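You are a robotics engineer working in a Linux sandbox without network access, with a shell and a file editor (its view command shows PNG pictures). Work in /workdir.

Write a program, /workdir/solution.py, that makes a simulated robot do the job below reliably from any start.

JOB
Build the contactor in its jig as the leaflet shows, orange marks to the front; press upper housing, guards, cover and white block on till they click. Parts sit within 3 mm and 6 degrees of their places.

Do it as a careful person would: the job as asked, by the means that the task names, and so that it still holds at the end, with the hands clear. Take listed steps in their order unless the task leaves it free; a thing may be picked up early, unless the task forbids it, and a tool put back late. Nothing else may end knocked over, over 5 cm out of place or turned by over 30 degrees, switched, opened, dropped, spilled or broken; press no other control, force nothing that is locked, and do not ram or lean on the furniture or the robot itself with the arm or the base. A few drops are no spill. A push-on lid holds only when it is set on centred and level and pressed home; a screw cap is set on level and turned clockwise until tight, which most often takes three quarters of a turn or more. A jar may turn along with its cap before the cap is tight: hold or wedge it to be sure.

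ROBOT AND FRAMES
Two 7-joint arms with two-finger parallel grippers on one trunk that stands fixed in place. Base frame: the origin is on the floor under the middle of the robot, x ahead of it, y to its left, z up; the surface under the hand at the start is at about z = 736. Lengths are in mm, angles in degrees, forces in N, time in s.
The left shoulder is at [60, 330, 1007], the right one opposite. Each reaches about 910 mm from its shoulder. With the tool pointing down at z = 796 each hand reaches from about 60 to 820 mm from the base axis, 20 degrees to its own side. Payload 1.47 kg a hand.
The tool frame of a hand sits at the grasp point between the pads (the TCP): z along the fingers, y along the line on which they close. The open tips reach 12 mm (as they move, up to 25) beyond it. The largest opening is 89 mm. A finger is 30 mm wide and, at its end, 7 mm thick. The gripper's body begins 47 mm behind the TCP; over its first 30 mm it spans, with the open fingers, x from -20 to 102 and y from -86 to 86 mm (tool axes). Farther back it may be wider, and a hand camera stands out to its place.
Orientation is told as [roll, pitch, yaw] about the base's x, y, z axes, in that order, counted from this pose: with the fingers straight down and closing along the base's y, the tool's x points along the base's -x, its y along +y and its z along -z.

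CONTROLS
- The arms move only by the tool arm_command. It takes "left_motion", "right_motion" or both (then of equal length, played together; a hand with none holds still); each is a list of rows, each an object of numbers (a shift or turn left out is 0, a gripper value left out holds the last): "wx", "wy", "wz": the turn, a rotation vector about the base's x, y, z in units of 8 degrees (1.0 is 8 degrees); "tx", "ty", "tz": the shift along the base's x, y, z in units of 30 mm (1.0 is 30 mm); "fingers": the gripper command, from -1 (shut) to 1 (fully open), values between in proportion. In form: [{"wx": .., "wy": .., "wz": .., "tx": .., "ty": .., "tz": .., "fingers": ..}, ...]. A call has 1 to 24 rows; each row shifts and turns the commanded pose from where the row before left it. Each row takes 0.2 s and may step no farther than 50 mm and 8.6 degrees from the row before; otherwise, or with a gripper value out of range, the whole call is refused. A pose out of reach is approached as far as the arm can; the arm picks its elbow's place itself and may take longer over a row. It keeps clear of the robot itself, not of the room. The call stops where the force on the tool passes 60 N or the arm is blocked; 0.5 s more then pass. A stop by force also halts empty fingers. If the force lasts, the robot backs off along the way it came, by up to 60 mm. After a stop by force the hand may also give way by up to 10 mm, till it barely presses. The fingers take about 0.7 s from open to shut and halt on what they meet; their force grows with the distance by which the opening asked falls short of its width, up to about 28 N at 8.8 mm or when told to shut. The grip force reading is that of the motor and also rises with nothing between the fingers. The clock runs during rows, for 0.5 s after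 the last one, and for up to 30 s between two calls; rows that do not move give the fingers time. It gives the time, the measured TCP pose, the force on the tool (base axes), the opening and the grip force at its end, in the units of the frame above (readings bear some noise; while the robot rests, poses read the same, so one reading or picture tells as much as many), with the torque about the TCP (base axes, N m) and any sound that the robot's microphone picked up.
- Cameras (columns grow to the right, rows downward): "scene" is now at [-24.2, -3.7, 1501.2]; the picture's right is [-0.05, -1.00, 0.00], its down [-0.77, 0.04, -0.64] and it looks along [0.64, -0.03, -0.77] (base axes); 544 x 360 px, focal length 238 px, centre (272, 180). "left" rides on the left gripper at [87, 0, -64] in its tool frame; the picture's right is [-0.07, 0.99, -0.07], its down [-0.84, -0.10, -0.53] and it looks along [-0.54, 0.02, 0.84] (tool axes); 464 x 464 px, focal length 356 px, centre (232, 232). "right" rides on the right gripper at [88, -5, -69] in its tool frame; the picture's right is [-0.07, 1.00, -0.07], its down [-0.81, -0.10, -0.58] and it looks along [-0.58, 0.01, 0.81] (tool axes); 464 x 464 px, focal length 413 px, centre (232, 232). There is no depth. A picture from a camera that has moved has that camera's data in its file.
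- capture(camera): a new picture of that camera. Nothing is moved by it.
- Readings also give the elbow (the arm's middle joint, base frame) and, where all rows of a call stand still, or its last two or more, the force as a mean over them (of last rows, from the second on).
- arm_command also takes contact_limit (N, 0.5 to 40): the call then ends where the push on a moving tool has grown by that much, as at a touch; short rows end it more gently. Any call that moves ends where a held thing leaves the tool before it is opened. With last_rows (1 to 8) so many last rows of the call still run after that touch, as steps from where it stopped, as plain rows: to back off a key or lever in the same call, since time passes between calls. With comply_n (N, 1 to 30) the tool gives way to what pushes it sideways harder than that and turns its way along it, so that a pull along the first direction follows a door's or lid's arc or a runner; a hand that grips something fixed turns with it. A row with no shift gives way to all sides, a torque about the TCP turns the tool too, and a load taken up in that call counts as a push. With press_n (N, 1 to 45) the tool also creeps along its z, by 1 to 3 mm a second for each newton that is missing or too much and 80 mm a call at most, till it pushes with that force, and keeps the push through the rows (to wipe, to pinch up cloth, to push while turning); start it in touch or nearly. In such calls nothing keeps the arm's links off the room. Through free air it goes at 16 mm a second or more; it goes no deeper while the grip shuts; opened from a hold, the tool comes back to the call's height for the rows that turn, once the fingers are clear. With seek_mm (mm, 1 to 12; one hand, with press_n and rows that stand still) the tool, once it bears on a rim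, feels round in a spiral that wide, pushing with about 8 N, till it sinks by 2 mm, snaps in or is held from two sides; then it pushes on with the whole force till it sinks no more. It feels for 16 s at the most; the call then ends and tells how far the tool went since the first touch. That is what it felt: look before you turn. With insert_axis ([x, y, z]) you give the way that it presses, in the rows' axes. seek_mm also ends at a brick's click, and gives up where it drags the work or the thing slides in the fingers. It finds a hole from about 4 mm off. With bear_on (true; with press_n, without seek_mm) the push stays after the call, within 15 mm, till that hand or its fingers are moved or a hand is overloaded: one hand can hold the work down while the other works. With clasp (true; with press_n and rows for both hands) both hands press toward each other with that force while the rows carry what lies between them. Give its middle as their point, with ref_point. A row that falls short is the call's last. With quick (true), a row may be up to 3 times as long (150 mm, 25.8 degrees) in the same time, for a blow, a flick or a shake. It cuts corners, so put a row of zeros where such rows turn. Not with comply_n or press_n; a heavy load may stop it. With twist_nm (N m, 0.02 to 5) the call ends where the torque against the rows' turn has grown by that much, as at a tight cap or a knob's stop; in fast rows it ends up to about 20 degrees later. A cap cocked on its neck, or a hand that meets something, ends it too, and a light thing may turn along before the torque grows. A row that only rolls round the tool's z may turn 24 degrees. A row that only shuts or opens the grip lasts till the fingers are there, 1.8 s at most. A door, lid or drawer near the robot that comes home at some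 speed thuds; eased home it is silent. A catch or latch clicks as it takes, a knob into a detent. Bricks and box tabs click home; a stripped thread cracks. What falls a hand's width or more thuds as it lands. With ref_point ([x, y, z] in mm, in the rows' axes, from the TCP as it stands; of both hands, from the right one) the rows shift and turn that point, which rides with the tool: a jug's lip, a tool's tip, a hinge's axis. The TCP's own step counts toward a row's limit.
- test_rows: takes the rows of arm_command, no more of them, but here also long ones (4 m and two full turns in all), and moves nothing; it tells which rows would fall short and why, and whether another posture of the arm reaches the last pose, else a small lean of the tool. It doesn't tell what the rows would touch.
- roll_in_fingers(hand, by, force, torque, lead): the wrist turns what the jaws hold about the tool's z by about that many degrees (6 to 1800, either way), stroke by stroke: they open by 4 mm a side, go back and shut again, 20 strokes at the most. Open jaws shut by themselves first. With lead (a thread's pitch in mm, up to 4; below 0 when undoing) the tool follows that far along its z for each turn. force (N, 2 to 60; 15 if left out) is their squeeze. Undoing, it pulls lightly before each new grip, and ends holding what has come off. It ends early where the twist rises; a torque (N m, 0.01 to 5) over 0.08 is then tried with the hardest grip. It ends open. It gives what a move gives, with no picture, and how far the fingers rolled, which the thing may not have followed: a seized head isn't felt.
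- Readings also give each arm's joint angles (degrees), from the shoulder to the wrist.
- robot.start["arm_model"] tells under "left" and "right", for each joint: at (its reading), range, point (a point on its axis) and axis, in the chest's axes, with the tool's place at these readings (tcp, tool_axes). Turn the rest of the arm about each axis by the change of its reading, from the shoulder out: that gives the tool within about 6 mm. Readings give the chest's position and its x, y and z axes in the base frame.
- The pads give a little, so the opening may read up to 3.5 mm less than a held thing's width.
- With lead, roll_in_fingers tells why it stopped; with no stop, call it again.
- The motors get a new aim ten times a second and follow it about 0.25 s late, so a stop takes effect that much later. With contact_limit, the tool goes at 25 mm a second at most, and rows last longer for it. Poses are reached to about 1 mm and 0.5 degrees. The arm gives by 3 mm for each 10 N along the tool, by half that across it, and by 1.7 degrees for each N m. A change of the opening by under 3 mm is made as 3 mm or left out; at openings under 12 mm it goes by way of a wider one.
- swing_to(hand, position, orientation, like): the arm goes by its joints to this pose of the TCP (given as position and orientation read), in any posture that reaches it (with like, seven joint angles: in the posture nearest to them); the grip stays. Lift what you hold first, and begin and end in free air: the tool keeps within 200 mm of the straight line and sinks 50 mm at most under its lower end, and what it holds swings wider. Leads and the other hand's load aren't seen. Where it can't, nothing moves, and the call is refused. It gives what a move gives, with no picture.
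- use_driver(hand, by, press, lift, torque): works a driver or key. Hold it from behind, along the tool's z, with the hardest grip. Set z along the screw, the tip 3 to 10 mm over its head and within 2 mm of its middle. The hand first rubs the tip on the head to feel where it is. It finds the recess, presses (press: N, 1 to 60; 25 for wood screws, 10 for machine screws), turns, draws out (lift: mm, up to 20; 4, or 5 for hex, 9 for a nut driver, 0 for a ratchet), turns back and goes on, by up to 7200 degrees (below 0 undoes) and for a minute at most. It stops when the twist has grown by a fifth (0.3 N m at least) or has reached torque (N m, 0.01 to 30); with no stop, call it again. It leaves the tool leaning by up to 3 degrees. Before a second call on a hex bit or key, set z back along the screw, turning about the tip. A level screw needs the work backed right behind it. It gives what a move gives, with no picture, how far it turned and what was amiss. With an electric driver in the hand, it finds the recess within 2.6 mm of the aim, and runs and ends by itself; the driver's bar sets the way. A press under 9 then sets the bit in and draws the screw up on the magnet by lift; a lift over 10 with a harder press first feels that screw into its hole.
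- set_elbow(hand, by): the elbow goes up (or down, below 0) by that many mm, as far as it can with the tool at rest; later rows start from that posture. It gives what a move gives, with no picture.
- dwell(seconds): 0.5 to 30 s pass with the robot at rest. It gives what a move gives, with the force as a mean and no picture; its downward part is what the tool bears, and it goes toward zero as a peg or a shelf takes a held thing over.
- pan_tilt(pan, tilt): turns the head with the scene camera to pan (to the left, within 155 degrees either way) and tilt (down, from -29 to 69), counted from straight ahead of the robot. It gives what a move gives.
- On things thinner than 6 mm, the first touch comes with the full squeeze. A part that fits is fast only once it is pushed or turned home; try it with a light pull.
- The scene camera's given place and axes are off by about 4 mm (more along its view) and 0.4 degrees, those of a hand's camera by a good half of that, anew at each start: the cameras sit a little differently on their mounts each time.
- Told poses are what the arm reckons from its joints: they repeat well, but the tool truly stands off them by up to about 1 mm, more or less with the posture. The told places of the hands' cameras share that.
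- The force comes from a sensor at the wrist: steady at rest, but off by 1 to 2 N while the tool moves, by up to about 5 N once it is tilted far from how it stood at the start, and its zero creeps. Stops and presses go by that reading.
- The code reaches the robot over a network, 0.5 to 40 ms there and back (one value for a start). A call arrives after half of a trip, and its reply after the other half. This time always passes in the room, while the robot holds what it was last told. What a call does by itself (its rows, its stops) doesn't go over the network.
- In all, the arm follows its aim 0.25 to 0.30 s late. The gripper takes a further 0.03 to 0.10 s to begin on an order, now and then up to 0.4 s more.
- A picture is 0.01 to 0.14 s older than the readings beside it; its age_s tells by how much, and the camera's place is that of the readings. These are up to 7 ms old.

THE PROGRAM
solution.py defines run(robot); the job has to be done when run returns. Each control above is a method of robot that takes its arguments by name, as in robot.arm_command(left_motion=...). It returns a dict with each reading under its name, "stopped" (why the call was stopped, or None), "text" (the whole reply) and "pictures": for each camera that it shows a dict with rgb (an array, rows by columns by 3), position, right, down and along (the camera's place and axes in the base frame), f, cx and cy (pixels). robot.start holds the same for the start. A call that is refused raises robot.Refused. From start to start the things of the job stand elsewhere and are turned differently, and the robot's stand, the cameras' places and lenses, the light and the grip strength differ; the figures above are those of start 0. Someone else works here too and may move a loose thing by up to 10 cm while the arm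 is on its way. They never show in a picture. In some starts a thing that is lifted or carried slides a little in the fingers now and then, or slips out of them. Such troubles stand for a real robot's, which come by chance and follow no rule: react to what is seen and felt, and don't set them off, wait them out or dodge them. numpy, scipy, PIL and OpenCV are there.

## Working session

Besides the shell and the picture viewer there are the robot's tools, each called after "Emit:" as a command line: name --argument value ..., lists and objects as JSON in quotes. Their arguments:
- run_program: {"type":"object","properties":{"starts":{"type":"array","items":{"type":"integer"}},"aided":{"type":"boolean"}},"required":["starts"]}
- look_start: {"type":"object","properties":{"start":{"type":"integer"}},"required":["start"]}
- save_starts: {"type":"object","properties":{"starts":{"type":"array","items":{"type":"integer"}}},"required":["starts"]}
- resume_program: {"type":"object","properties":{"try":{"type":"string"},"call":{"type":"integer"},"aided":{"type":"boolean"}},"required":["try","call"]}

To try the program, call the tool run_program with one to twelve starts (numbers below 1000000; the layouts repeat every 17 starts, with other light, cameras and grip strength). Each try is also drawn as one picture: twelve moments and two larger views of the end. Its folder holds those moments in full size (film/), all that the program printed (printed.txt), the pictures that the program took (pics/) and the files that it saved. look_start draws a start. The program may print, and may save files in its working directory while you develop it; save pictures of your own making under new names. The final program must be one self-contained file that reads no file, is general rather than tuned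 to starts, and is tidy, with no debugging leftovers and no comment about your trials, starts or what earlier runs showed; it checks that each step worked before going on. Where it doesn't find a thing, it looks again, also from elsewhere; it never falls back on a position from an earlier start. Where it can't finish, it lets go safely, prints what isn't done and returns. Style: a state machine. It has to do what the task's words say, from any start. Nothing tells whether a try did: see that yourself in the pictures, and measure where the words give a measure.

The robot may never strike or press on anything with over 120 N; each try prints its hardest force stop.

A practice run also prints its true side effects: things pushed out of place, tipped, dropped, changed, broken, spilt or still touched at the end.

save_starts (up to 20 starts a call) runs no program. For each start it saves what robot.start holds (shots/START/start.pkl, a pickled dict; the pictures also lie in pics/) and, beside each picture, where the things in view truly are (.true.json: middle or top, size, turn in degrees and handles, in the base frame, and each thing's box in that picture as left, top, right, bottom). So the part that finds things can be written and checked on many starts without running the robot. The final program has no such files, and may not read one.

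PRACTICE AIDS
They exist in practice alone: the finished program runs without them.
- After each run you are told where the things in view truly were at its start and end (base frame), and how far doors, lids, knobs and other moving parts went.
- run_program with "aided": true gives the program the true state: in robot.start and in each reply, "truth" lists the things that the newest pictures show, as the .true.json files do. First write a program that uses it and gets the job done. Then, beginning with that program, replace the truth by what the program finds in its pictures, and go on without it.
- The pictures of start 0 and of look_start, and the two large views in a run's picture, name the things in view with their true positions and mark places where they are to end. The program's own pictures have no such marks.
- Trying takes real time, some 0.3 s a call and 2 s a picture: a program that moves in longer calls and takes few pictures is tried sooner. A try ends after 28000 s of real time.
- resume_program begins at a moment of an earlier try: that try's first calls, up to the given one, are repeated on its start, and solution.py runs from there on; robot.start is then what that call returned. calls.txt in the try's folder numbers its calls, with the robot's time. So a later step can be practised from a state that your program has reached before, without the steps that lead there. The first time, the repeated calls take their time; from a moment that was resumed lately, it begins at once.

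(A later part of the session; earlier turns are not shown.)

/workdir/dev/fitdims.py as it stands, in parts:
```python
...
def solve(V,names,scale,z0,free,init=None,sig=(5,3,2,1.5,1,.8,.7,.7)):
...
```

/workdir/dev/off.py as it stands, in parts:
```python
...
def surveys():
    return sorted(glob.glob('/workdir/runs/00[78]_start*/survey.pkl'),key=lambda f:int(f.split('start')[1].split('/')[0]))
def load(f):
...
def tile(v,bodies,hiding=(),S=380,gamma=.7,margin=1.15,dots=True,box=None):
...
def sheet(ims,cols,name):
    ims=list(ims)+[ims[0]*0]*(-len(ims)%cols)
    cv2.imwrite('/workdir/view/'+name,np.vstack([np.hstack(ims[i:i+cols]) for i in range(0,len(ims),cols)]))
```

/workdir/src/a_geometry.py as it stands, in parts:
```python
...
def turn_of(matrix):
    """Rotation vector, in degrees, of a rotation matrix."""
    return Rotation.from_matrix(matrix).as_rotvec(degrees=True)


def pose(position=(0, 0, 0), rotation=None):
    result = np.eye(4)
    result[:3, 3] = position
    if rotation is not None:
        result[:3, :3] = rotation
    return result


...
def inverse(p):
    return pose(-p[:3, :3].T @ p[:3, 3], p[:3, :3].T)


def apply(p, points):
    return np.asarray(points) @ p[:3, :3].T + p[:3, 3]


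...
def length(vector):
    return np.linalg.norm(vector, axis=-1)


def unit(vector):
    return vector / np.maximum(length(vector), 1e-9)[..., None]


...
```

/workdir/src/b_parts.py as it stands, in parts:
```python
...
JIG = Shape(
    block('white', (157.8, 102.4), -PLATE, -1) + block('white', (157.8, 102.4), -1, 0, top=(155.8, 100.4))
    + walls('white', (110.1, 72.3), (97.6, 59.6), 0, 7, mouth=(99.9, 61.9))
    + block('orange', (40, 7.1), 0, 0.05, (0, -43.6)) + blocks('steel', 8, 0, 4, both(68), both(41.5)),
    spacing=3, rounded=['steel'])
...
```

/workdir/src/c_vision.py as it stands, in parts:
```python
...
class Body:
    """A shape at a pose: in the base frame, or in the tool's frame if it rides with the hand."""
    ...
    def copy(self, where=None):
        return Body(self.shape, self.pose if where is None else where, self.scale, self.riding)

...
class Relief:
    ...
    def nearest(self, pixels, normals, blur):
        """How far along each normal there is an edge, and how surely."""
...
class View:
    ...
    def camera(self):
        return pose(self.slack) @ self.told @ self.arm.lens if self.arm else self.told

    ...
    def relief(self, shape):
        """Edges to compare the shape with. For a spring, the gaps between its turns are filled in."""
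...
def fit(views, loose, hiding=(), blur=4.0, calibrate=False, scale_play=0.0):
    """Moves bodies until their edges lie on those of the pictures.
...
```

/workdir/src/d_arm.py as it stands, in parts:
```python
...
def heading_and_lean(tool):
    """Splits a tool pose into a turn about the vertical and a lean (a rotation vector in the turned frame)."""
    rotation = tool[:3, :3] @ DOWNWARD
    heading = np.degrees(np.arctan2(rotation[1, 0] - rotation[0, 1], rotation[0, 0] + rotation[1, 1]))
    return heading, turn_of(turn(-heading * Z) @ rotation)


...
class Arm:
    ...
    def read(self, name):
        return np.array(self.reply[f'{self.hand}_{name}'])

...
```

```bash
cd /workdir && grep -v '^    #' runs/009_start5/log.txt | cut -c1-170 | head -120
```

```text
touch left -1.85 mark 0.91
jig [624.8 -44.5 752.9] -95.79 93.16 0.88 [-0.4 -0.3  2.2]
survey 0.67 0.04 upper housing [689.0, 278.0, 773.0] err [-0.1  0.2  0. ] -0.46 tilt 0.00 0
survey 0.57 0.00 arc cover [671.0, 168.0, 765.0] err [-0.5  1.5  0.3] -0.33 tilt 0.00 0
survey 0.85 0.00 terminal guard [530.0, 185.0, 758.0] err [0.8 2.2 0.4] -0.06 tilt 0.00 0
survey 0.81 0.00 terminal guard [599.0, 181.0, 758.0] err [0.4 2.  0.4] -0.73 tilt 0.00 0
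survey 0.80 0.00 auxiliary block [619.0, 318.0, 759.0] err [0.7 0.8 0.3] -0.43 tilt 0.00 0
survey 0.62 0.00 contact bridge [552.0, 256.0, 754.0] err [1.1 2.2 0.1] 0.00 tilt 0.00 0
survey 0.58 0.00 contact bridge [560.0, 303.0, 754.0] err [0.5 1.3 0.1] 0.50 tilt 0.00 0
survey 0.56 0.00 contact bridge [538.0, 356.0, 754.0] err [1.7 1.  0.2] -0.26 tilt 0.00 0
touch right -1.67 mark 0.91
jig [623.8 -45.8 752.6] -95.41 94.28 0.85 [-2.4  0.4  2.6]
survey 0.76 0.97 lower housing [540.0, -313.0, 759.0] err [ 0.8  1.  -0.4] 0.44 tilt 0.00 0
survey 0.28 0.00 armature [540.0, -212.0, 765.0] err [ 0.1  1.5 -0.3] -0.15 tilt 0.00 0
survey 0.64 0.00 laminated core [632.0, -367.0, 761.0] err [ 1.4  0.9 -0. ] 0.51 tilt 0.00 0
survey 0.67 0.00 contactor coil [616.0, -290.0, 760.0] err [1.5 1.1 0.1] -0.09 tilt 0.00 0
survey 0.68 0.00 return spring [656.0, -253.0, 769.0] err [1.5 0.8 0.1] -14.71 tilt 0.00 0
survey 0.68 0.00 return spring [632.0, -187.0, 769.0] err [1.3 1.7 0.1] 1.44 tilt 0.00 0
===== 0 lower housing
close 0.68 0.79 lower housing [540.0, -313.0, 759.0] err [0.9 0.9 1. ] 0.39 tilt 0.00 0
plan 12.0 grip 1.2 54.36 68.36 [ 0.   0.  -1.   0.   0.  32.1]
grip -0.36 [ 0.3  0.4 -0.4]
align 0.70 0.71 [-0.3  0.7 -0.3] [-0.  -0.1 -0.1] guide [-0.4  0.5  0.5]
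held lower housing [624.0, -45.0, 779.0] err [1.4 0.3 1.9] 0.44 tilt 0.23 0
insert True [0.3 0.7 0.9]
inspect 0.63 [-0.1 -0.5  0.6] [-0.3  0.1 -0. ]
built lower housing [624.0, -45.0, 764.0] err [0.9 1.  1.7] 0.40 tilt 0.28 0
===== 1 core
close 0.76 0.76 laminated core [632.0, -367.0, 761.0] err [0.9 0.8 0.8] 0.40 tilt 0.00 0
plan 13.2 grip 0.0 13.12 27.12 [ 0.   0.  -1.   0.   0.  39.4]
grip -0.02 [ 0.5 -0.1  0.4]
align 0.40 0.69 [-1.1  0.7 -0.2] [ 0.1 -0.1  0.1] guide [-0.3  0.4  0.1]
held laminated core [623.0, -44.0, 800.0] err [ 2.  -0.6  1.4] 0.19 tilt 0.39 0
insert True [0.6 1.  1.1]
inspect 0.53 [-0.4  0.3  1.1] [0.5 0.2 0.3]
built laminated core [625.0, -44.0, 770.0] err [0.6 0.5 1.4] -0.20 tilt 0.49 0
===== 2 coil
close 0.69 0.69 contactor coil [616.0, -290.0, 760.0] err [1.2 0.6 1.1] -0.18 tilt 0.00 0
plan 12.2 grip 0.0 39.18 53.18 [ 0.   0.  -1.   0.   0.  41.2]
grip -0.38 [ 0.6 -0.2  0.1]
align 0.75 0.26 [-0.4  0.6 -0.4] [-0.1  0.  -0.1] guide [0.3 0.4 0. ]
held contactor coil [622.0, -44.0, 808.0] err [2.1 0.5 0.9] 0.72 tilt 0.33 0
insert False [-0.4  0.6  1.4]
inspect 0.81 [-0.8 -0.4  1.2] [ 0.1  0.3 -0.7]
built contactor coil [624.0, -44.0, 779.0] err [1.6 1.  1.2] -0.17 tilt 0.30 0
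===== 3 spring
close 0.78 0.63 return spring [632.0, -187.0, 769.0] err [0.6 1.1 0.5] 1.25 tilt 0.00 0
plan 13.7 grip 0.0 10.12 24.12 [ 0.   0.  -1.   0.   0.  56.7]
grip -0.42 [-0.   0.5  0.7]
align 0.56 0.44 [-1.5  0.4 -0. ] [-0.3 -2.7 -0. ] guide [0.4 0.4 0.1]
held return spring [629.0, -11.0, 824.0] err [1.9 0.7 0.4] 2.47 tilt 2.86 1
insert False [0.5 0.6 0.2]
inspect 0.65 [-1.  -0.4  0.2] [-1.2  1.1 -0.1]
built return spring [628.0, -10.0, 779.0] err [ 1.2  0.8 -0.2] 3.58 tilt 1.60 0
===== 4 spring
close 0.72 0.74 return spring [656.0, -253.0, 769.0] err [0.7 0.9 0.3] -14.54 tilt 0.00 0
plan 13.5 grip 0.5 10.12 24.12 [ 0.1  0.  -1.  -2.2  0.  56.7]
grip 0.28 [0.6 0.2 0.3]
align 0.38 0.53 [-2.1  0.2  0. ] [ 0.5 -0.4 -0.1] guide [-0.2 -0.8  0.2]
held return spring [621.0, -79.0, 835.0] err [ 1.   2.6 -0.3] -13.66 tilt 0.61 1
insert True [-0.8 -1.3 19.6]
inspect 0.01 [ 1.9 -1.9 -0.1] [-1.3  2.7 -0. ]
built return spring [628.0, -10.0, 779.0] err [ -4.4 -65.7  -0.5] 3.82 tilt 2.95 0
===== 5 armature
close 0.18 0.12 armature [540.0, -212.0, 765.0] err [0.5 0.7 0.8] -0.10 tilt 0.00 0
plan 11.5 grip 0.5 9.09 23.09 [ 0.1  0.  -1.  -2.2  0.  46.3]
grip 0.01 [-0.4 -0.  -0.1]
align 0.07 0.51 [ 1.   0.3 -0.2] [ 0.2  2.1 -0.5] guide [-0.4  0.5 -0.1]
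held armature [622.0, -44.0, 830.0] err [1.8 1.  0.5] -0.42 tilt 2.39 1
insert True [-1.3  0.8  2.8]
inspect 0.18 [-0.2  0.3 -0.2] [ 0.6  4.  -0. ]
built armature [624.0, -46.0, 804.0] err [1.6 1.4 1. ] 0.40 tilt 4.05 4
===== 6 upper housing
close 0.71 0.81 upper housing [689.0, 278.0, 773.0] err [-0.1  0.9 -0.7] -0.45 tilt 0.00 0
plan 13.5 grip 0.0 54.04 68.04 [ 0.   0.  -1.   0.   0.  46.8]
grip 0.26 [ 0.4  0.2 -0. ]
align 0.77 0.43 [-1.2  0.3  1.5] [-0.1 -0.2  0.4] guide [ 1.  -0.2  0. ]
held upper housing [626.0, -44.0, 859.0] err [ 0.6 -1.2 -1.4] -0.02 tilt 0.19 0
insert False [ 0.5  0.1 -0.7]
pressed [ 0.6  0.8 -1.1]
top [-0.1  0.3 -9.7]
top pressed [  0.5  -2.1 -24.8]
top after [ -0.3   1.7 -16.2]
inspect 0.72 [ 0.3 -1.6 -0.4] [-0.3  0.4 -0.1]
built upper housing [624.0, -45.0, 795.0] err [-0.1  0.2 -0.9] -0.01 tilt 0.47 0
===== 7 contact bridge
close 0.72 0.65 contact bridge [538.0, 356.0, 754.0] err [ 0.1  1.2 -0.2] 0.06 tilt 0.00 0
plan 13.3 grip 2.4 25.06 39.06 [ 0.   0.  -1.   0.   0.  33.8]
grip 0.24 [-0.4  0.2  1.8]
align 0.68 0.57 [0.  0.5 0.1] [-0.4 -1.1  0.2] guide [-1.3 -1.2 -0.1]
held contact bridge [626.0, -25.0, 838.0] err [1.2 1.2 0.2] 0.03 tilt 0.87 0
insert False [0.7 0.7 0.2]
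inspect 0.63 [ 0.5 -0.7  0.3] [ 0.7 -0.1 -0.2]
built contact bridge [625.0, -23.0, 821.0] err [0.7 0.5 0.2] -0.31 tilt 0.72 0
===== 8 contact bridge
close 0.68 0.68 contact bridge [552.0, 256.0, 754.0] err [0.6 1.7 0.1] -0.38 tilt 0.00 0
plan 13.8 grip 1.2 25.06 39.06 [ 0.   0.  -1.   0.   0.  32.3]
grip 0.24 [0.3 0.1 0.5]
align 0.45 0.62 [0.6 0.2 0.1] [ 0.1 -0.5 -0.2] guide [ 0.3 -0.1 -0. ]
held contact bridge [623.0, -47.0, 845.0] err [0.9 1.8 0.3] 0.15 tilt 0.46 0
insert False [-0.   1.2  0.9]
inspect 0.57 [0.5 0.4 0.2] [ 0.2  0.6 -0.1]
built contact bridge [624.0, -46.0, 821.0] err [0.4 0.7 0.1] 0.04 tilt 0.61 0
===== 9 contact bridge
close 0.73 0.68 contact bridge [560.0, 303.0, 754.0] err [-0.1  1.3  0.2] -0.05 tilt 0.00 0
plan 13.9 grip 1.2 25.06 39.06 [ 0.   0.  -1.   0.   0.  32.3]
grip 0.24 [-0.4 -0.3  0.3]
align 0.32 0.57 [0.1 0.6 0.2] [-0.1 -1.7 -0.1] guide [ 0.1  0.2 -0. ]
held contact bridge [621.0, -69.0, 845.0] err [1.2 0.9 0.2] 0.03 tilt 1.87 0
insert False [0.7 0.5 0.2]
inspect 0.56 [0.5 0.2 0.5] [0.5 0.9 0.2]
built contact bridge [621.0, -69.0, 821.0] err [0.9 1.3 0.4] 0.16 tilt 0.97 0
===== 10 guard
close 0.87 0.92 terminal guard [530.0, 185.0, 758.0] err [ 0.6  1.3 -0.2] 0.02 tilt 0.00 0
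plan 11.3 grip 0.0 72.39 86.39 [ 0.   0.  -1.   0.   0.  26.6]
grip 0.41 [-0.3 -0.2  1.1]
align 0.69 0.80 [0.  0.2 0.6] [ 0.1 -2.   0.3] guide [-0.3 -0.3 -0.5]
held terminal guard [601.0, -43.0, 848.0] err [ 0.6  0.1 -0.9] -0.55 tilt 1.73 0
insert False [ 0.1  0.4 -0.2]
pressed [ 0.8  2.4 -0.4]
```

```bash
cd /workdir && ls dev runs; cat dev/fitdims.py | head -80; cat dev/t1.py
```

```text
dev:
cal.pkl
ex1.py
ex2.py
ex3.py
ex4.py
fitdims.py
layouts.pkl
lib0.py
log.py
models.py
off.py
scales.pkl
sheet.py
show.py
sol.pkl
stats.pkl
survey.py
survey.txt
t1.py
t10.py
t11.py
t12.py
t2.py
t3.py
t4.py
t5.py
t6.py
t7.py
t8.py
t9.py

runs:
002_start1
003_start9
004_start0
006_start0
007_start11
007_start3
007_start7
008_start17
008_start18
008_start19
008_start21
008_start22
008_start23
008_start25
008_start27
008_start29
008_start32
008_start33
008_start9
009_start0
009_start5
import sys,pickle,inspect,json,time; sys.path.insert(0,'/workdir/dev')
from models import *
class View:
    def __init__(s,p):
        s.rgb=p['rgb']; s.f=p['f']; s.c=np.array([p['cx'],p['cy']])-0.5
        Rm=np.array([p['right'],p['down'],p['along']]).T
        s.pose=pose(p['position'],Rotation.from_matrix(Rm).as_matrix())
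        s.smooth=cv2.GaussianBlur(s.rgb.astype(np.float32),(0,0),0.7)
    def pix(s,q): return q[:,:2]/q[:,2:]*s.f+s.c
    def peaks(s,uv,n,R):
        k=np.arange(-R-1,R+1.01,0.5); t=np.column_stack([-n[:,1],n[:,0]])
        prof=0
        for o in (-1.5,0,1.5):
            g=((uv+o*t)[:,None]+k[None,:,None]*n[:,None]).astype(np.float32)
            prof=prof+cv2.remap(s.smooth,g[...,0],g[...,1],cv2.INTER_CUBIC,borderMode=cv2.BORDER_REPLICATE)/3
        g=np.sqrt(((prof[:,2:]-prof[:,:-2])**2).mean(2)); a,b,c=g[:,:-2],g[:,1:-1],g[:,2:]
        pk=(b>a)&(b>=c)
        off=k[2:-2]+0.25*np.where(pk,(a-c)/np.minimum(a-2*b+c,-1e-6),0)
        return off,pk*b**2/(b**2+16)
def d6(v): return pose(v[:3],turn(v[3:]))
def solve(V,names,scale,z0,free,init=None,sig=(5,3,2,1.5,1,.8,.7,.7)):
    # V: (truth, hand, View)
    P={}; 
    for h in('left','right'):
        for i in range(6): P['cam',h,i]=(0,3 if i<3 else .4)
    for n in names:
        t=[v[0] for v in V if v[0]['name']==n][0]
        j=n=='jig'
        for k,val,sg in (('x',t['centre'][0],10 if j else 1),('y',t['centre'][1],10 if j else 1),('z',z0+(6 if j else 0),5 if j else .5),('yaw',t['yaw'],5 if j else 1)): P['pose',n,k]=(val,sg)
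        for k,p in inspect.signature(M[n]).parameters.items(): P['dim',n,k]=(p.default,1.5 if free else 1e-3)
    for i,v in enumerate(V):
        if v[0]['name'] in names:
            for k in range(3): P['jit',i,k]=(0,0.15)
    keys=list(P); x0=np.array([P[k][0] for k in keys],float); sd=np.array([P[k][1] for k in keys]); x=x0.copy(); ix={k:i for i,k in enumerate(keys)}
    if init:
        for k in keys:
            if k in init: x[ix[k]]=init[k]
    def shape(x,n): return Shape(M[n](**{k[2]:x[ix[k]] for k in keys if k[:2]==('dim',n)}))
    def T(x,i):
        t,h,v=V[i]; n=t['name']
        cam=pose([x[ix['jit',i,k]] for k in range(3)])@v.pose@d6(np.array([x[ix['cam',h,k]] for k in range(6)]))
        return inverse(cam)@upright(*[x[ix['pose',n,k]] for k in('x','y','z','yaw')])
    for sg in sig:
        A=np.diag(1/sd**2); b=(x0-x)/sd**2; rep={}; draw={}
        for n in names:
            S=shape(x,n); dk=[k for k in keys if k[:2]==('dim',n)] if free else []
            dS={}
            for k in dk:
                y=x.copy(); y[ix[k]]+=.01; e=shape(y,n).ends
                dS[k]=e[S.edge,0]+(e[S.edge,1]-e[S.edge,0])*S.share[:,None]
            for i,(t,h,v) in enumerate(V):
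                if t['name']!=n: continue
                Ti=T(x,i); idx,w=S.visible_edges(inverse(Ti)[:3,3]/scale)
                uv=v.pix(apply(Ti,S.points[idx]*scale)); ok=((uv>5)&(uv<458)).all(1); idx,w,uv=idx[ok],w[ok],uv[ok]
                if len(idx)<10: continue
                tg=unit(v.pix(apply(Ti,(S.points[idx]+.1*S.tangents[idx])*scale))-uv); nn=np.column_stack([-tg[:,1],tg[:,0]])
                off,st=v.peaks(uv,nn,np.ceil(2.5*sg))
                e=st*np.exp(-.5*(off/sg)**2); tot=e.sum(1); r=(e*off).sum(1)/(tot+1e-9); ww=w*tot/(tot+.3)/4
                cols=[];J=[]
                for k in keys:
                    if k[:2] in(('cam',h),('pose',n),('jit',i)):
                        y=x.copy(); y[ix[k]]+=.01; J.append(((v.pix(apply(T(y,i),S.points[idx]*scale))-uv)*nn).sum(1)/.01); cols.append(ix[k])
                for k in dk: J.append(((v.pix(apply(Ti,dS[k][idx]*scale))-uv)*nn).sum(1)/.01); cols.append(ix[k])
                J=np.array(J).T; A[np.ix_(cols,cols)]+=J.T@(J*ww[:,None]); b[cols]+=J.T@(ww*r)
                rep.setdefault(n,[]).append((w*np.minimum(tot,1)).sum()/w.sum()); draw[i]=(uv,tot,w)
        x=x+np.linalg.solve(A,b)
    return dict(zip(keys,x)),rep,draw
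def tile(v,uv,tot,S=380):
    c=(uv.max(0)+uv.min(0))/2; r=(uv.max(0)-uv.min(0)).max()/2*1.1; k=2*r/S
    im=cv2.warpAffine(v.rgb,np.array([[-k,0,c[0]+r],[0,-k,c[1]+r]]),(S,S),flags=cv2.INTER_CUBIC|cv2.WARP_INVERSE_MAP)
    im=np.ascontiguousarray((255*(im[...,::-1]/255.)**.65).astype(np.uint8))
    for p,t in zip((c+r-uv)/k,tot): cv2.circle(im,(int(p[0]*8),int(p[1]*8)),5,(0,255,0) if t>.3 else (0,0,255),-1,cv2.LINE_AA,3)
    return im
def report(sol,rep,names):
    for h in('left','right'): print(h,[round(float(sol['cam',h,i]),2) for i in range(6)])
    for n in names: print(n,np.round(np.mean(rep[n]),2),' '.join('%s=%.1f'%(k[2],v) for k,v in sol.items() if k[1]==n))
if __name__=='__main__':
    raw=pickle.load(open('runs/004_start0/views.pkl','rb'))
    V=[]
    for t,yaw,pitch,p in raw:
exec(open('/workdir/dev/off.py').read())
old=pickle.load(open('/workdir/dev/cal.pkl','rb'))
out={}
class NoMul(list):
    def __mul__(s,k): return []
for f in surveys():
    r=load(f); t0=time.time()
    for h in('left','right'):
        vs=r['V']['jig',h]
        b=Body(JIG,old[r['n'],h][0],r['scale'])
        for v in vs:
            c=[]
            for d in((0,0,0),(5,0,0),(-5,0,0),(0,5,0),(0,-5,0)):
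                k=b.copy(pose(d)@b.pose); c.append((fit([v],[(k,k.pose,(20,20,5,0,0,0))],blur=6)[0],k))
            v.slack=b.pose[:3,3]-max(c,key=lambda x:x[0])[1].pose[:3,3]
            v.fingers=NoMul(v.fingers)
        s=fit(vs,[(b,b.pose,(20,20,10,0,0,20))],blur=2,calibrate=True,scale_play=.03)[0]
        L=r['arms'][h].lens
        print(r['n'],h[0],'%.2f'%(s),b.pose[:3,3],'%.2f'%yaw_of(b.pose),'dz %.2f'%(b.pose[2,3]-r['floor']),'sc %.4f'%(b.scale/r['scale']),L[:3,3],turn_of(L[:3,:3]))
        out[r['n'],h]=(b.pose,b.scale,L)
pickle.dump(out,open('/workdir/dev/cal.pkl','wb'))
```

```bash
cd /workdir && cat > dev/t13.py <<'EOF'
exec(open('/workdir/dev/off.py').read())
cal=pickle.load(open('/workdir/dev/cal.pkl','rb'))
SC=[.9745,1,.971,.972,.984,.935,.987,.959,.965,.954,.977,.926,.972,.944,.951,.954,1]
for f in surveys():
    r=load(f)
    for h in('left','right'):
        p,s,L=cal[r['n'],h]
        print(r['n'],h[0],'%.4f'%(s/SC[r['n']%17]),L[:3,3],turn_of(L[:3,:3]),'dz %.2f'%(p[2,3]-r['floor']-6*s),[ (int(length(v.camera[:3,3]-p[:3,3])),int(length(heading_and_lean(v.tool)[1])),int(heading_and_lean(v.tool)[0])) for v in r['V']['jig',h]] if r['n']<8 else '')
print([(t,h,round(op)) for t,h,op,_,_ in r['views']])
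EOF
python dev/t13.py; grep -n "def jig" -A12 dev/models.py
```

```text
3 l 0.9928 [-0.45 -0.65 -0.73] [ 0.12 -0.09 -0.02] dz 0.66 [(325, 0, -2), (208, 22, 7), (260, 0, 87), (210, 17, 97), (219, 10, -102)]
3 r 0.9945 [0.62 0.41 0.64] [ 0.17 -0.17 -0.06] dz 0.27 [(326, 0, -3), (208, 22, -13), (258, 0, -93), (208, 18, -103), (221, 10, 96)]
7 l 0.9816 [ 0.24 -1.    4.36] [ 0.27 -0.2   0.1 ] dz 0.54 [(333, 0, 5), (220, 22, 15), (238, 6, 70), (211, 17, 105), (221, 9, -94)]
7 r 0.9970 [-0.4   0.7  -1.81] [-0.04 -0.09  0.07] dz 0.83 [(333, 0, 1), (221, 22, -8), (232, 6, -64), (210, 17, -98), (221, 9, 101)]
9 l 0.9953 [-1.27  1.85  0.09] [ 0.14 -0.09 -0.02] dz 0.29 
9 r 0.9967 [ 1.57  0.37 -1.13] [ 0.4   0.21 -0.01] dz 0.65 
11 l 0.9967 [ 0.    2.32 -2.2 ] [ 0.25 -0.37 -0.16] dz 0.13 
11 r 0.9961 [-0.98  2.14  3.01] [ 0.05 -0.02 -0.12] dz 0.99 
17 l 0.9999 [-1.5   2.96  0.58] [ 0.15 -0.07 -0.07] dz 0.50 
17 r 0.9930 [ 0.38  0.12 -0.9 ] [ 0.18  0.1  -0.05] dz 1.11 
18 l 0.9967 [2.14 4.9  2.68] [-0.01  0.09 -0.01] dz 1.76 
18 r 0.9976 [ 2.77  1.88 -0.63] [-0.14  0.42 -0.06] dz -0.40 
19 l 1.0004 [-0.2   0.4  -0.02] [0.17 0.18 0.25] dz 0.50 
19 r 0.9960 [ 2.01 -1.21 -0.81] [ 0.01 -0.04 -0.1 ] dz 0.47 
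21 l 0.9973 [-1.06 -0.02 -2.19] [-0.05  0.1   0.12] dz 0.92 
21 r 1.0001 [ 1.62  0.24 -0.72] [ 0.23 -0.27 -0.03] dz 0.41 
22 l 0.9971 [-2.4   1.03 -1.04] [ 0.04  0.02 -0.15] dz 0.02 
22 r 0.9953 [-0.64  2.91  0.76] [ 0.14  0.01 -0.01] dz 0.38 
23 l 0.9999 [-1.77  1.24 -0.53] [0.1  0.05 0.11] dz -0.17 
23 r 0.9916 [ 0.08 -0.46 -2.33] [ 0.05  0.03 -0.06] dz 0.59 
25 l 0.9970 [0.55 0.56 6.05] [0.03 0.02 0.2 ] dz 0.92 
25 r 1.0019 [-1.54 -0.63  0.63] [-0.14 -0.05 -0.04] dz -0.66 
27 l 1.0005 [-0.71  3.97  2.24] [0.34 0.2  0.06] dz -0.11 
27 r 0.9982 [0.69 2.7  1.22] [ 0.01 -0.05 -0.18] dz 0.32 
29 l 0.9952 [-1.58 -1.28  2.13] [ 0.22 -0.08  0.23] dz -0.06 
29 r 0.9917 [-0.39 -0.34 -5.42] [ 0.21  0.18 -0.14] dz 0.90 
32 l 0.9978 [-0.67  2.36  4.41] [-0.26  0.08 -0.2 ] dz 0.73 
32 r 0.9980 [ 1.74  0.78 -2.1 ] [ 0.43 -0.24  0.12] dz 0.32 
33 l 1.0000 [-1.04  2.24  1.77] [0.42 0.19 0.01] dz -0.25 
33 r 0.9947 [-1.18 -0.66 -0.23] [-0.07  0.29 -0.08] dz -0.37 
[('jig', 'left', 89), ('jig', 'left', 60), ('jig', 'left', 60), ('jig', 'left', 30), ('jig', 'left', 88), ('tray', 'left', 88), ('tray', 'left', 88), ('tray', 'left', 88), ('jig', 'right', 89), ('jig', 'right', 60), ('jig', 'right', 60), ('jig', 'right', 30), ('jig', 'right', 88), ('tray', 'right', 88), ('tray', 'right', 88), ('tray', 'right', 88)]
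9:def jig(L=156,W=106,t=10,ox=109,oy=71,ix=99,iy=61,h=7,bx=68,by=43,mw=40,md=8,my=-44,wd=12,bd=8,bh=3):
10-    return (block('plate',(L,W),-t,-1)+block('plate',(L,W),-1,0,top=(L-2,W-2))+walls('cream',(ox,oy),(ix,iy),0,h)+block('orange',(mw,md),0,0.05,(0,my))+blocks('black',bd,0,bh,pm(bx),pm(by)))
11-def upper(L=96,W=58,h=48,sx=71,sy=12,rl=74,rw=5,ry=24,H=54,px=24,py=15.5,pw=7,pl=12,ux=35,uy=13,us=5,uh=52,mw=40,m0=2,m1=8,lw=50,l0=17,l1=33):
12-    return (walls('grey',(L,W),(sx,sy),h-2,h)+walls('grey',(L,W),(L-4,W-4),0,h-2)+block('black',(L-5,W-5),h-2.2,h-2)+blocks('black',(rl,rw),h,H-1.2,(0,),pm(ry))+blocks('black',(rl,rw),H-1.2,H,(0,),pm(ry),top=(rl-2.4,rw-2.4))
13-      +blocks('brass',(pw,pl),h,h+.05,(-px,0,px),pm(py))+blocks('grey',(us,us),h,uh,pm(ux),pm(uy))+block('orange',(mw,0.1),m0,m1,(0,-W/2))+block('white',(lw,0.1),l0,l1,(0,-W/2)))
14-def core(L=56,W=14,H=30,b=10,ow=9,cw=14,sw=2.4,sl=12):
15-    x=L/2-ow/2
16-    return (block('steel',(L,W),0,b)+blocks('steel',(ow,W),b,H-1,pm(x))+blocks('steel',(ow,W),H-1,H,pm(x),top=(ow-2,W-2))+block('steel',(cw,W),b,H-1)+block('steel',(cw,W),H-1,H,top=(cw-2,W-2))+blocks('copper',(sw,sl),H,H+.05,pm(x)))
17-def coil(L=36,W=42,H=28,t=2,hx=17,hy=17,wx=32,wy=37,y0=6,y1=22,px=11,py=16.5,pw=6,pl=5):
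18-    return (walls('white',(L,W),(hx,hy),0,t)+walls('white',(L,W),(hx,hy),H-t,H)+walls('white',(hx+2,hy+2),(hx,hy),t,H-t)+walls('copper',(wx,wy),(hx+2,hy+2),t,y0)+walls('yellow',(wx,wy),(hx+2,hy+2),y0,y1)+walls('copper',(wx,wy),(hx+2,hy+2),y1,H-t)
19-      +block('brass',(pw,pl),H,H+.05,(px,py))+block('brass',(pw,pl),H,H+.05,(-px,-py)))
20-def armature(L=86,W=16,p0=15,p1=19,cl=70,cw=10,n=31.5,H=38.5,hc=36,nw=9,pitch=24,sl=56,sw=14,leg=7,c=2):
21-    ew=cl/2-pitch-nw/2; ex=cl/2-ew/2; mw=pitch-nw
```

```bash
cd /workdir && cat > dev/t14.py <<'EOF'
exec(open('/workdir/dev/off.py').read())
cal=pickle.load(open('/workdir/dev/cal.pkl','rb'))
ims=[]
for f in surveys()[4:5]:
    r=load(f)
    for h in('left','right'):
        r['arms'][h].lens=cal[r['n'],h][2]
        v=r['V']['tray',h][1]
        ims.append(cv2.resize(v.raw[...,::-1],(520,520)))
        for fg in v.fingers:
            F=v.fingers; v.fingers=[]
            ims.append(tile(v,[fg],S=520,gamma=.5,margin=1.3)); v.fingers=F
sheet(ims,3,'a.png')
EOF
python dev/t14.py
```

```text
(no output)
```

View /workdir/view/a.png

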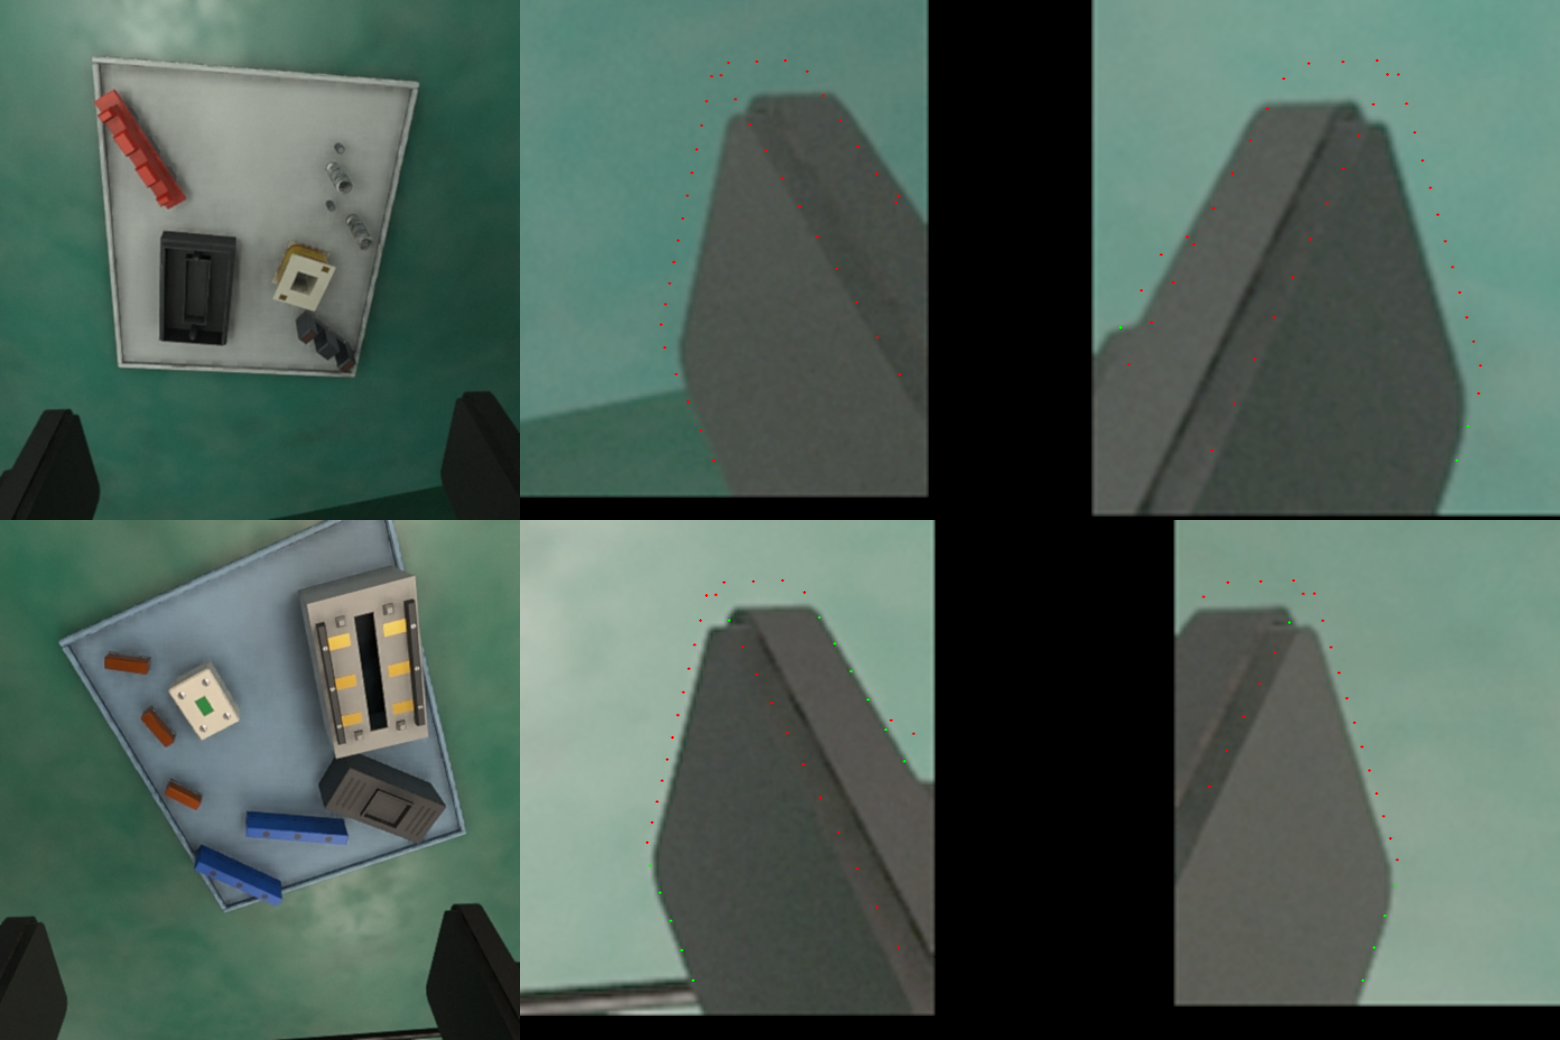

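```bash
cd /workdir && cat > dev/t15.py <<'EOF'
exec(open('/workdir/dev/off.py').read())
cal=pickle.load(open('/workdir/dev/cal.pkl','rb'))
SC=[.9745,1,.971,.972,.984,.935,.987,.959,.965,.954,.977,.926,.972,.944,.951,.954,1]
cams=[]; out={}; ratio=[]
for f in surveys():
    r=load(f)
    for h in('left','right'):
        p,s,L=cal[r['n'],h]; a=r['arms'][h]; a.lens=L; vs=r['V']['jig',h]
        b=Body(JIG,p,s*1.005)
        for _ in range(2): fit(vs,[(b,b.pose,(5,5,5,0,0,5))],blur=2,calibrate=True,scale_play=.02)
        ratio.append(b.scale/SC[r['n']%17])
        b.scale=SC[r['n']%17]*1.001
        for _ in range(2): fit(vs,[(b,b.pose,(5,5,5,0,0,5))],blur=2,calibrate=True)
        out[r['n'],h]=(b.pose,b.scale,a.lens.copy(),b.pose[2,3]-r['floor']-6*b.scale)
        cams.append((r['n'],h,a,[(v.relief(JIG),v.focal,v.centre,v.fingers) for v in vs+r['V']['tray',h]]))
print(np.mean(ratio),np.std(ratio),'dz',np.mean([o[3] for o in out.values()]),np.std([o[3] for o in out.values()]))
pickle.dump(out,open('/workdir/dev/cal2.pkl','wb'))
def lines(d,sx):
    zr,xr,y0,xm,t,c=d   # sx: sign of model x that is near the camera
    L=[((-9,y0,zr),(9,y0,zr)),((-sx*xr,y0,6),(-sx*xr,y0,20)),((sx*xm,t,6),(sx*xm,t,20)),((sx*(xm-c),2.5,c),(sx*(xm-c),t-1,c))]
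    P=np.vstack([np.linspace(a,b,n) for (a,b),n in zip(L,(10,8,8,4))]); T=np.vstack([[unit(np.subtract(b,a))]*n for (a,b),n in zip(L,(10,8,8,4))])
    return P,T
d=np.array([2,14,0,15,6.3,1.5]); d0=d.copy(); sd=np.array([2,2,.3,.05,1,2]); dl=np.zeros((len(cams),3))
for blur in (5,4,3,2,1.5,1,1,1):
    n=6+3*len(cams); A=np.diag(np.r_[1/sd**2,[1/.6**2]*(n-6)]); b=-A@np.r_[d-d0,dl.ravel()]; res=[]
    for k,(_,h,a,vs) in enumerate(cams):
        for rel,fo,ce,fgs in vs:
            for fg in fgs:
                sx=np.sign(fg.pose[0,0])
                def px(d,l,e=0):
                    P,T=lines(d,sx); q=apply(inverse(a.mount@a.lens@pose(l))@fg.pose,P+e*T); return q[:,:2]/q[:,2:]*fo+ce
                uv=px(d,dl[k]); nn=unit(px(d,dl[k],.1)-uv)[:,::-1]*(-1,1)
                off,su=rel.nearest(uv,nn,blur); w=su/(su+.3)*((uv>5)&(uv<458)).all(1)/8
                J=np.zeros((len(uv),n))
                for i in range(6): J[:,i]=((px(d+.01*np.eye(6)[i],dl[k])-uv)*nn).sum(1)/.01
                for i in range(3): J[:,6+3*k+i]=((px(d,dl[k]+.01*np.eye(3)[i])-uv)*nn).sum(1)/.01
                A+=J.T@(J*w[:,None]); b+=J.T@(w*off); res.append((abs(fg.pose[1,3])*2,off,w))
    s=np.linalg.solve(A,b); d+=s[:6]; dl+=s[6:].reshape(-1,3)
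print(d,'dl',dl.mean(0),dl.std(0)); 
for op in(88,60,30):
    o=np.array([r[1] for r in res if abs(r[0]-op)<3]); w=np.array([r[2] for r in res if abs(r[0]-op)<3])+1e-9
    m=(o*w).sum(0)/w.sum(0); print(op,m.round(1),np.sqrt(((o-m)**2*w).sum()/w.sum()))
print(dl.T.round(1))
EOF
time python dev/t15.py
```

```text
1.000777108252821 0.004878837980953416 dz 0.8362568080243326 0.636976472175738
[ 2.03 15.26 -0.03 15.04  6.99  1.42] dl [0.05 0.15 0.12] [0.34 0.47 0.64]
88 [-0.  -0.  -0.  -0.  -0.  -0.  -0.  -0.  -0.  -0.  -0.  -0.  -0.  -0.   0.   0.   0.   0.   0.  -0.   0.  -0.   0.   0.   0.   0.1 -0.  -0.  -0.  -0. ] 0.29876361425603676
60 [ 0.2  0.2  0.2  0.2  0.2  0.2  0.2  0.2  0.1  0.2 -0.   0.  -0.  -0.  -0.  -0.  -0.  -0.   0.   0.   0.   0.   0.   0.   0.  -0.1 -0.  -0.   0.   0. ] 0.3137145283293831
30 [-0.2 -0.1 -0.1 -0.2 -0.1 -0.2 -0.1 -0.1 -0.2 -0.2 -0.   0.   0.   0.  -0.   0.   0.  -0.   0.   0.   0.1  0.   0.   0.   0.   0.1  0.  -0.  -0.   0. ] 0.30383040538569916
[[ 0.   0.3  0.2  0.1 -0.3  0.   0.1 -0.1 -0.1 -0.  -0.6  0.2 -0.3 -0.1  0.5 -0.   0.6 -0.2 -0.   0.3  0.1 -0.1  0.7  0.4 -0.5  0.2  0.5 -0.8  0.3  0.1]
 [-0.2  0.5  0.6  0.4 -0.  -0.4 -0.1  0.1 -0.5 -0.1 -0.4  0.9 -0.3  1.   0.  -0.2  0.3  0.3  0.5  0.4 -0.3  0.2 -0.7  0.1  0.8 -0.3  0.5 -0.3  0.7  1. ]
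 [ 0.6  0.3 -1.3 -0.5 -0.5 -0.3  0.7 -0.1  0.9 -0.2  1.4 -0.1  0.2 -0.2  0.7 -0.1  1.2  0.1  0.2 -0.2  0.2 -0.3  0.6  0.4 -1.   1.2 -0.4  0.8  0.  -0.6]]
real	0m28.394s
user	0m26.614s
sys	0m0.795s
```

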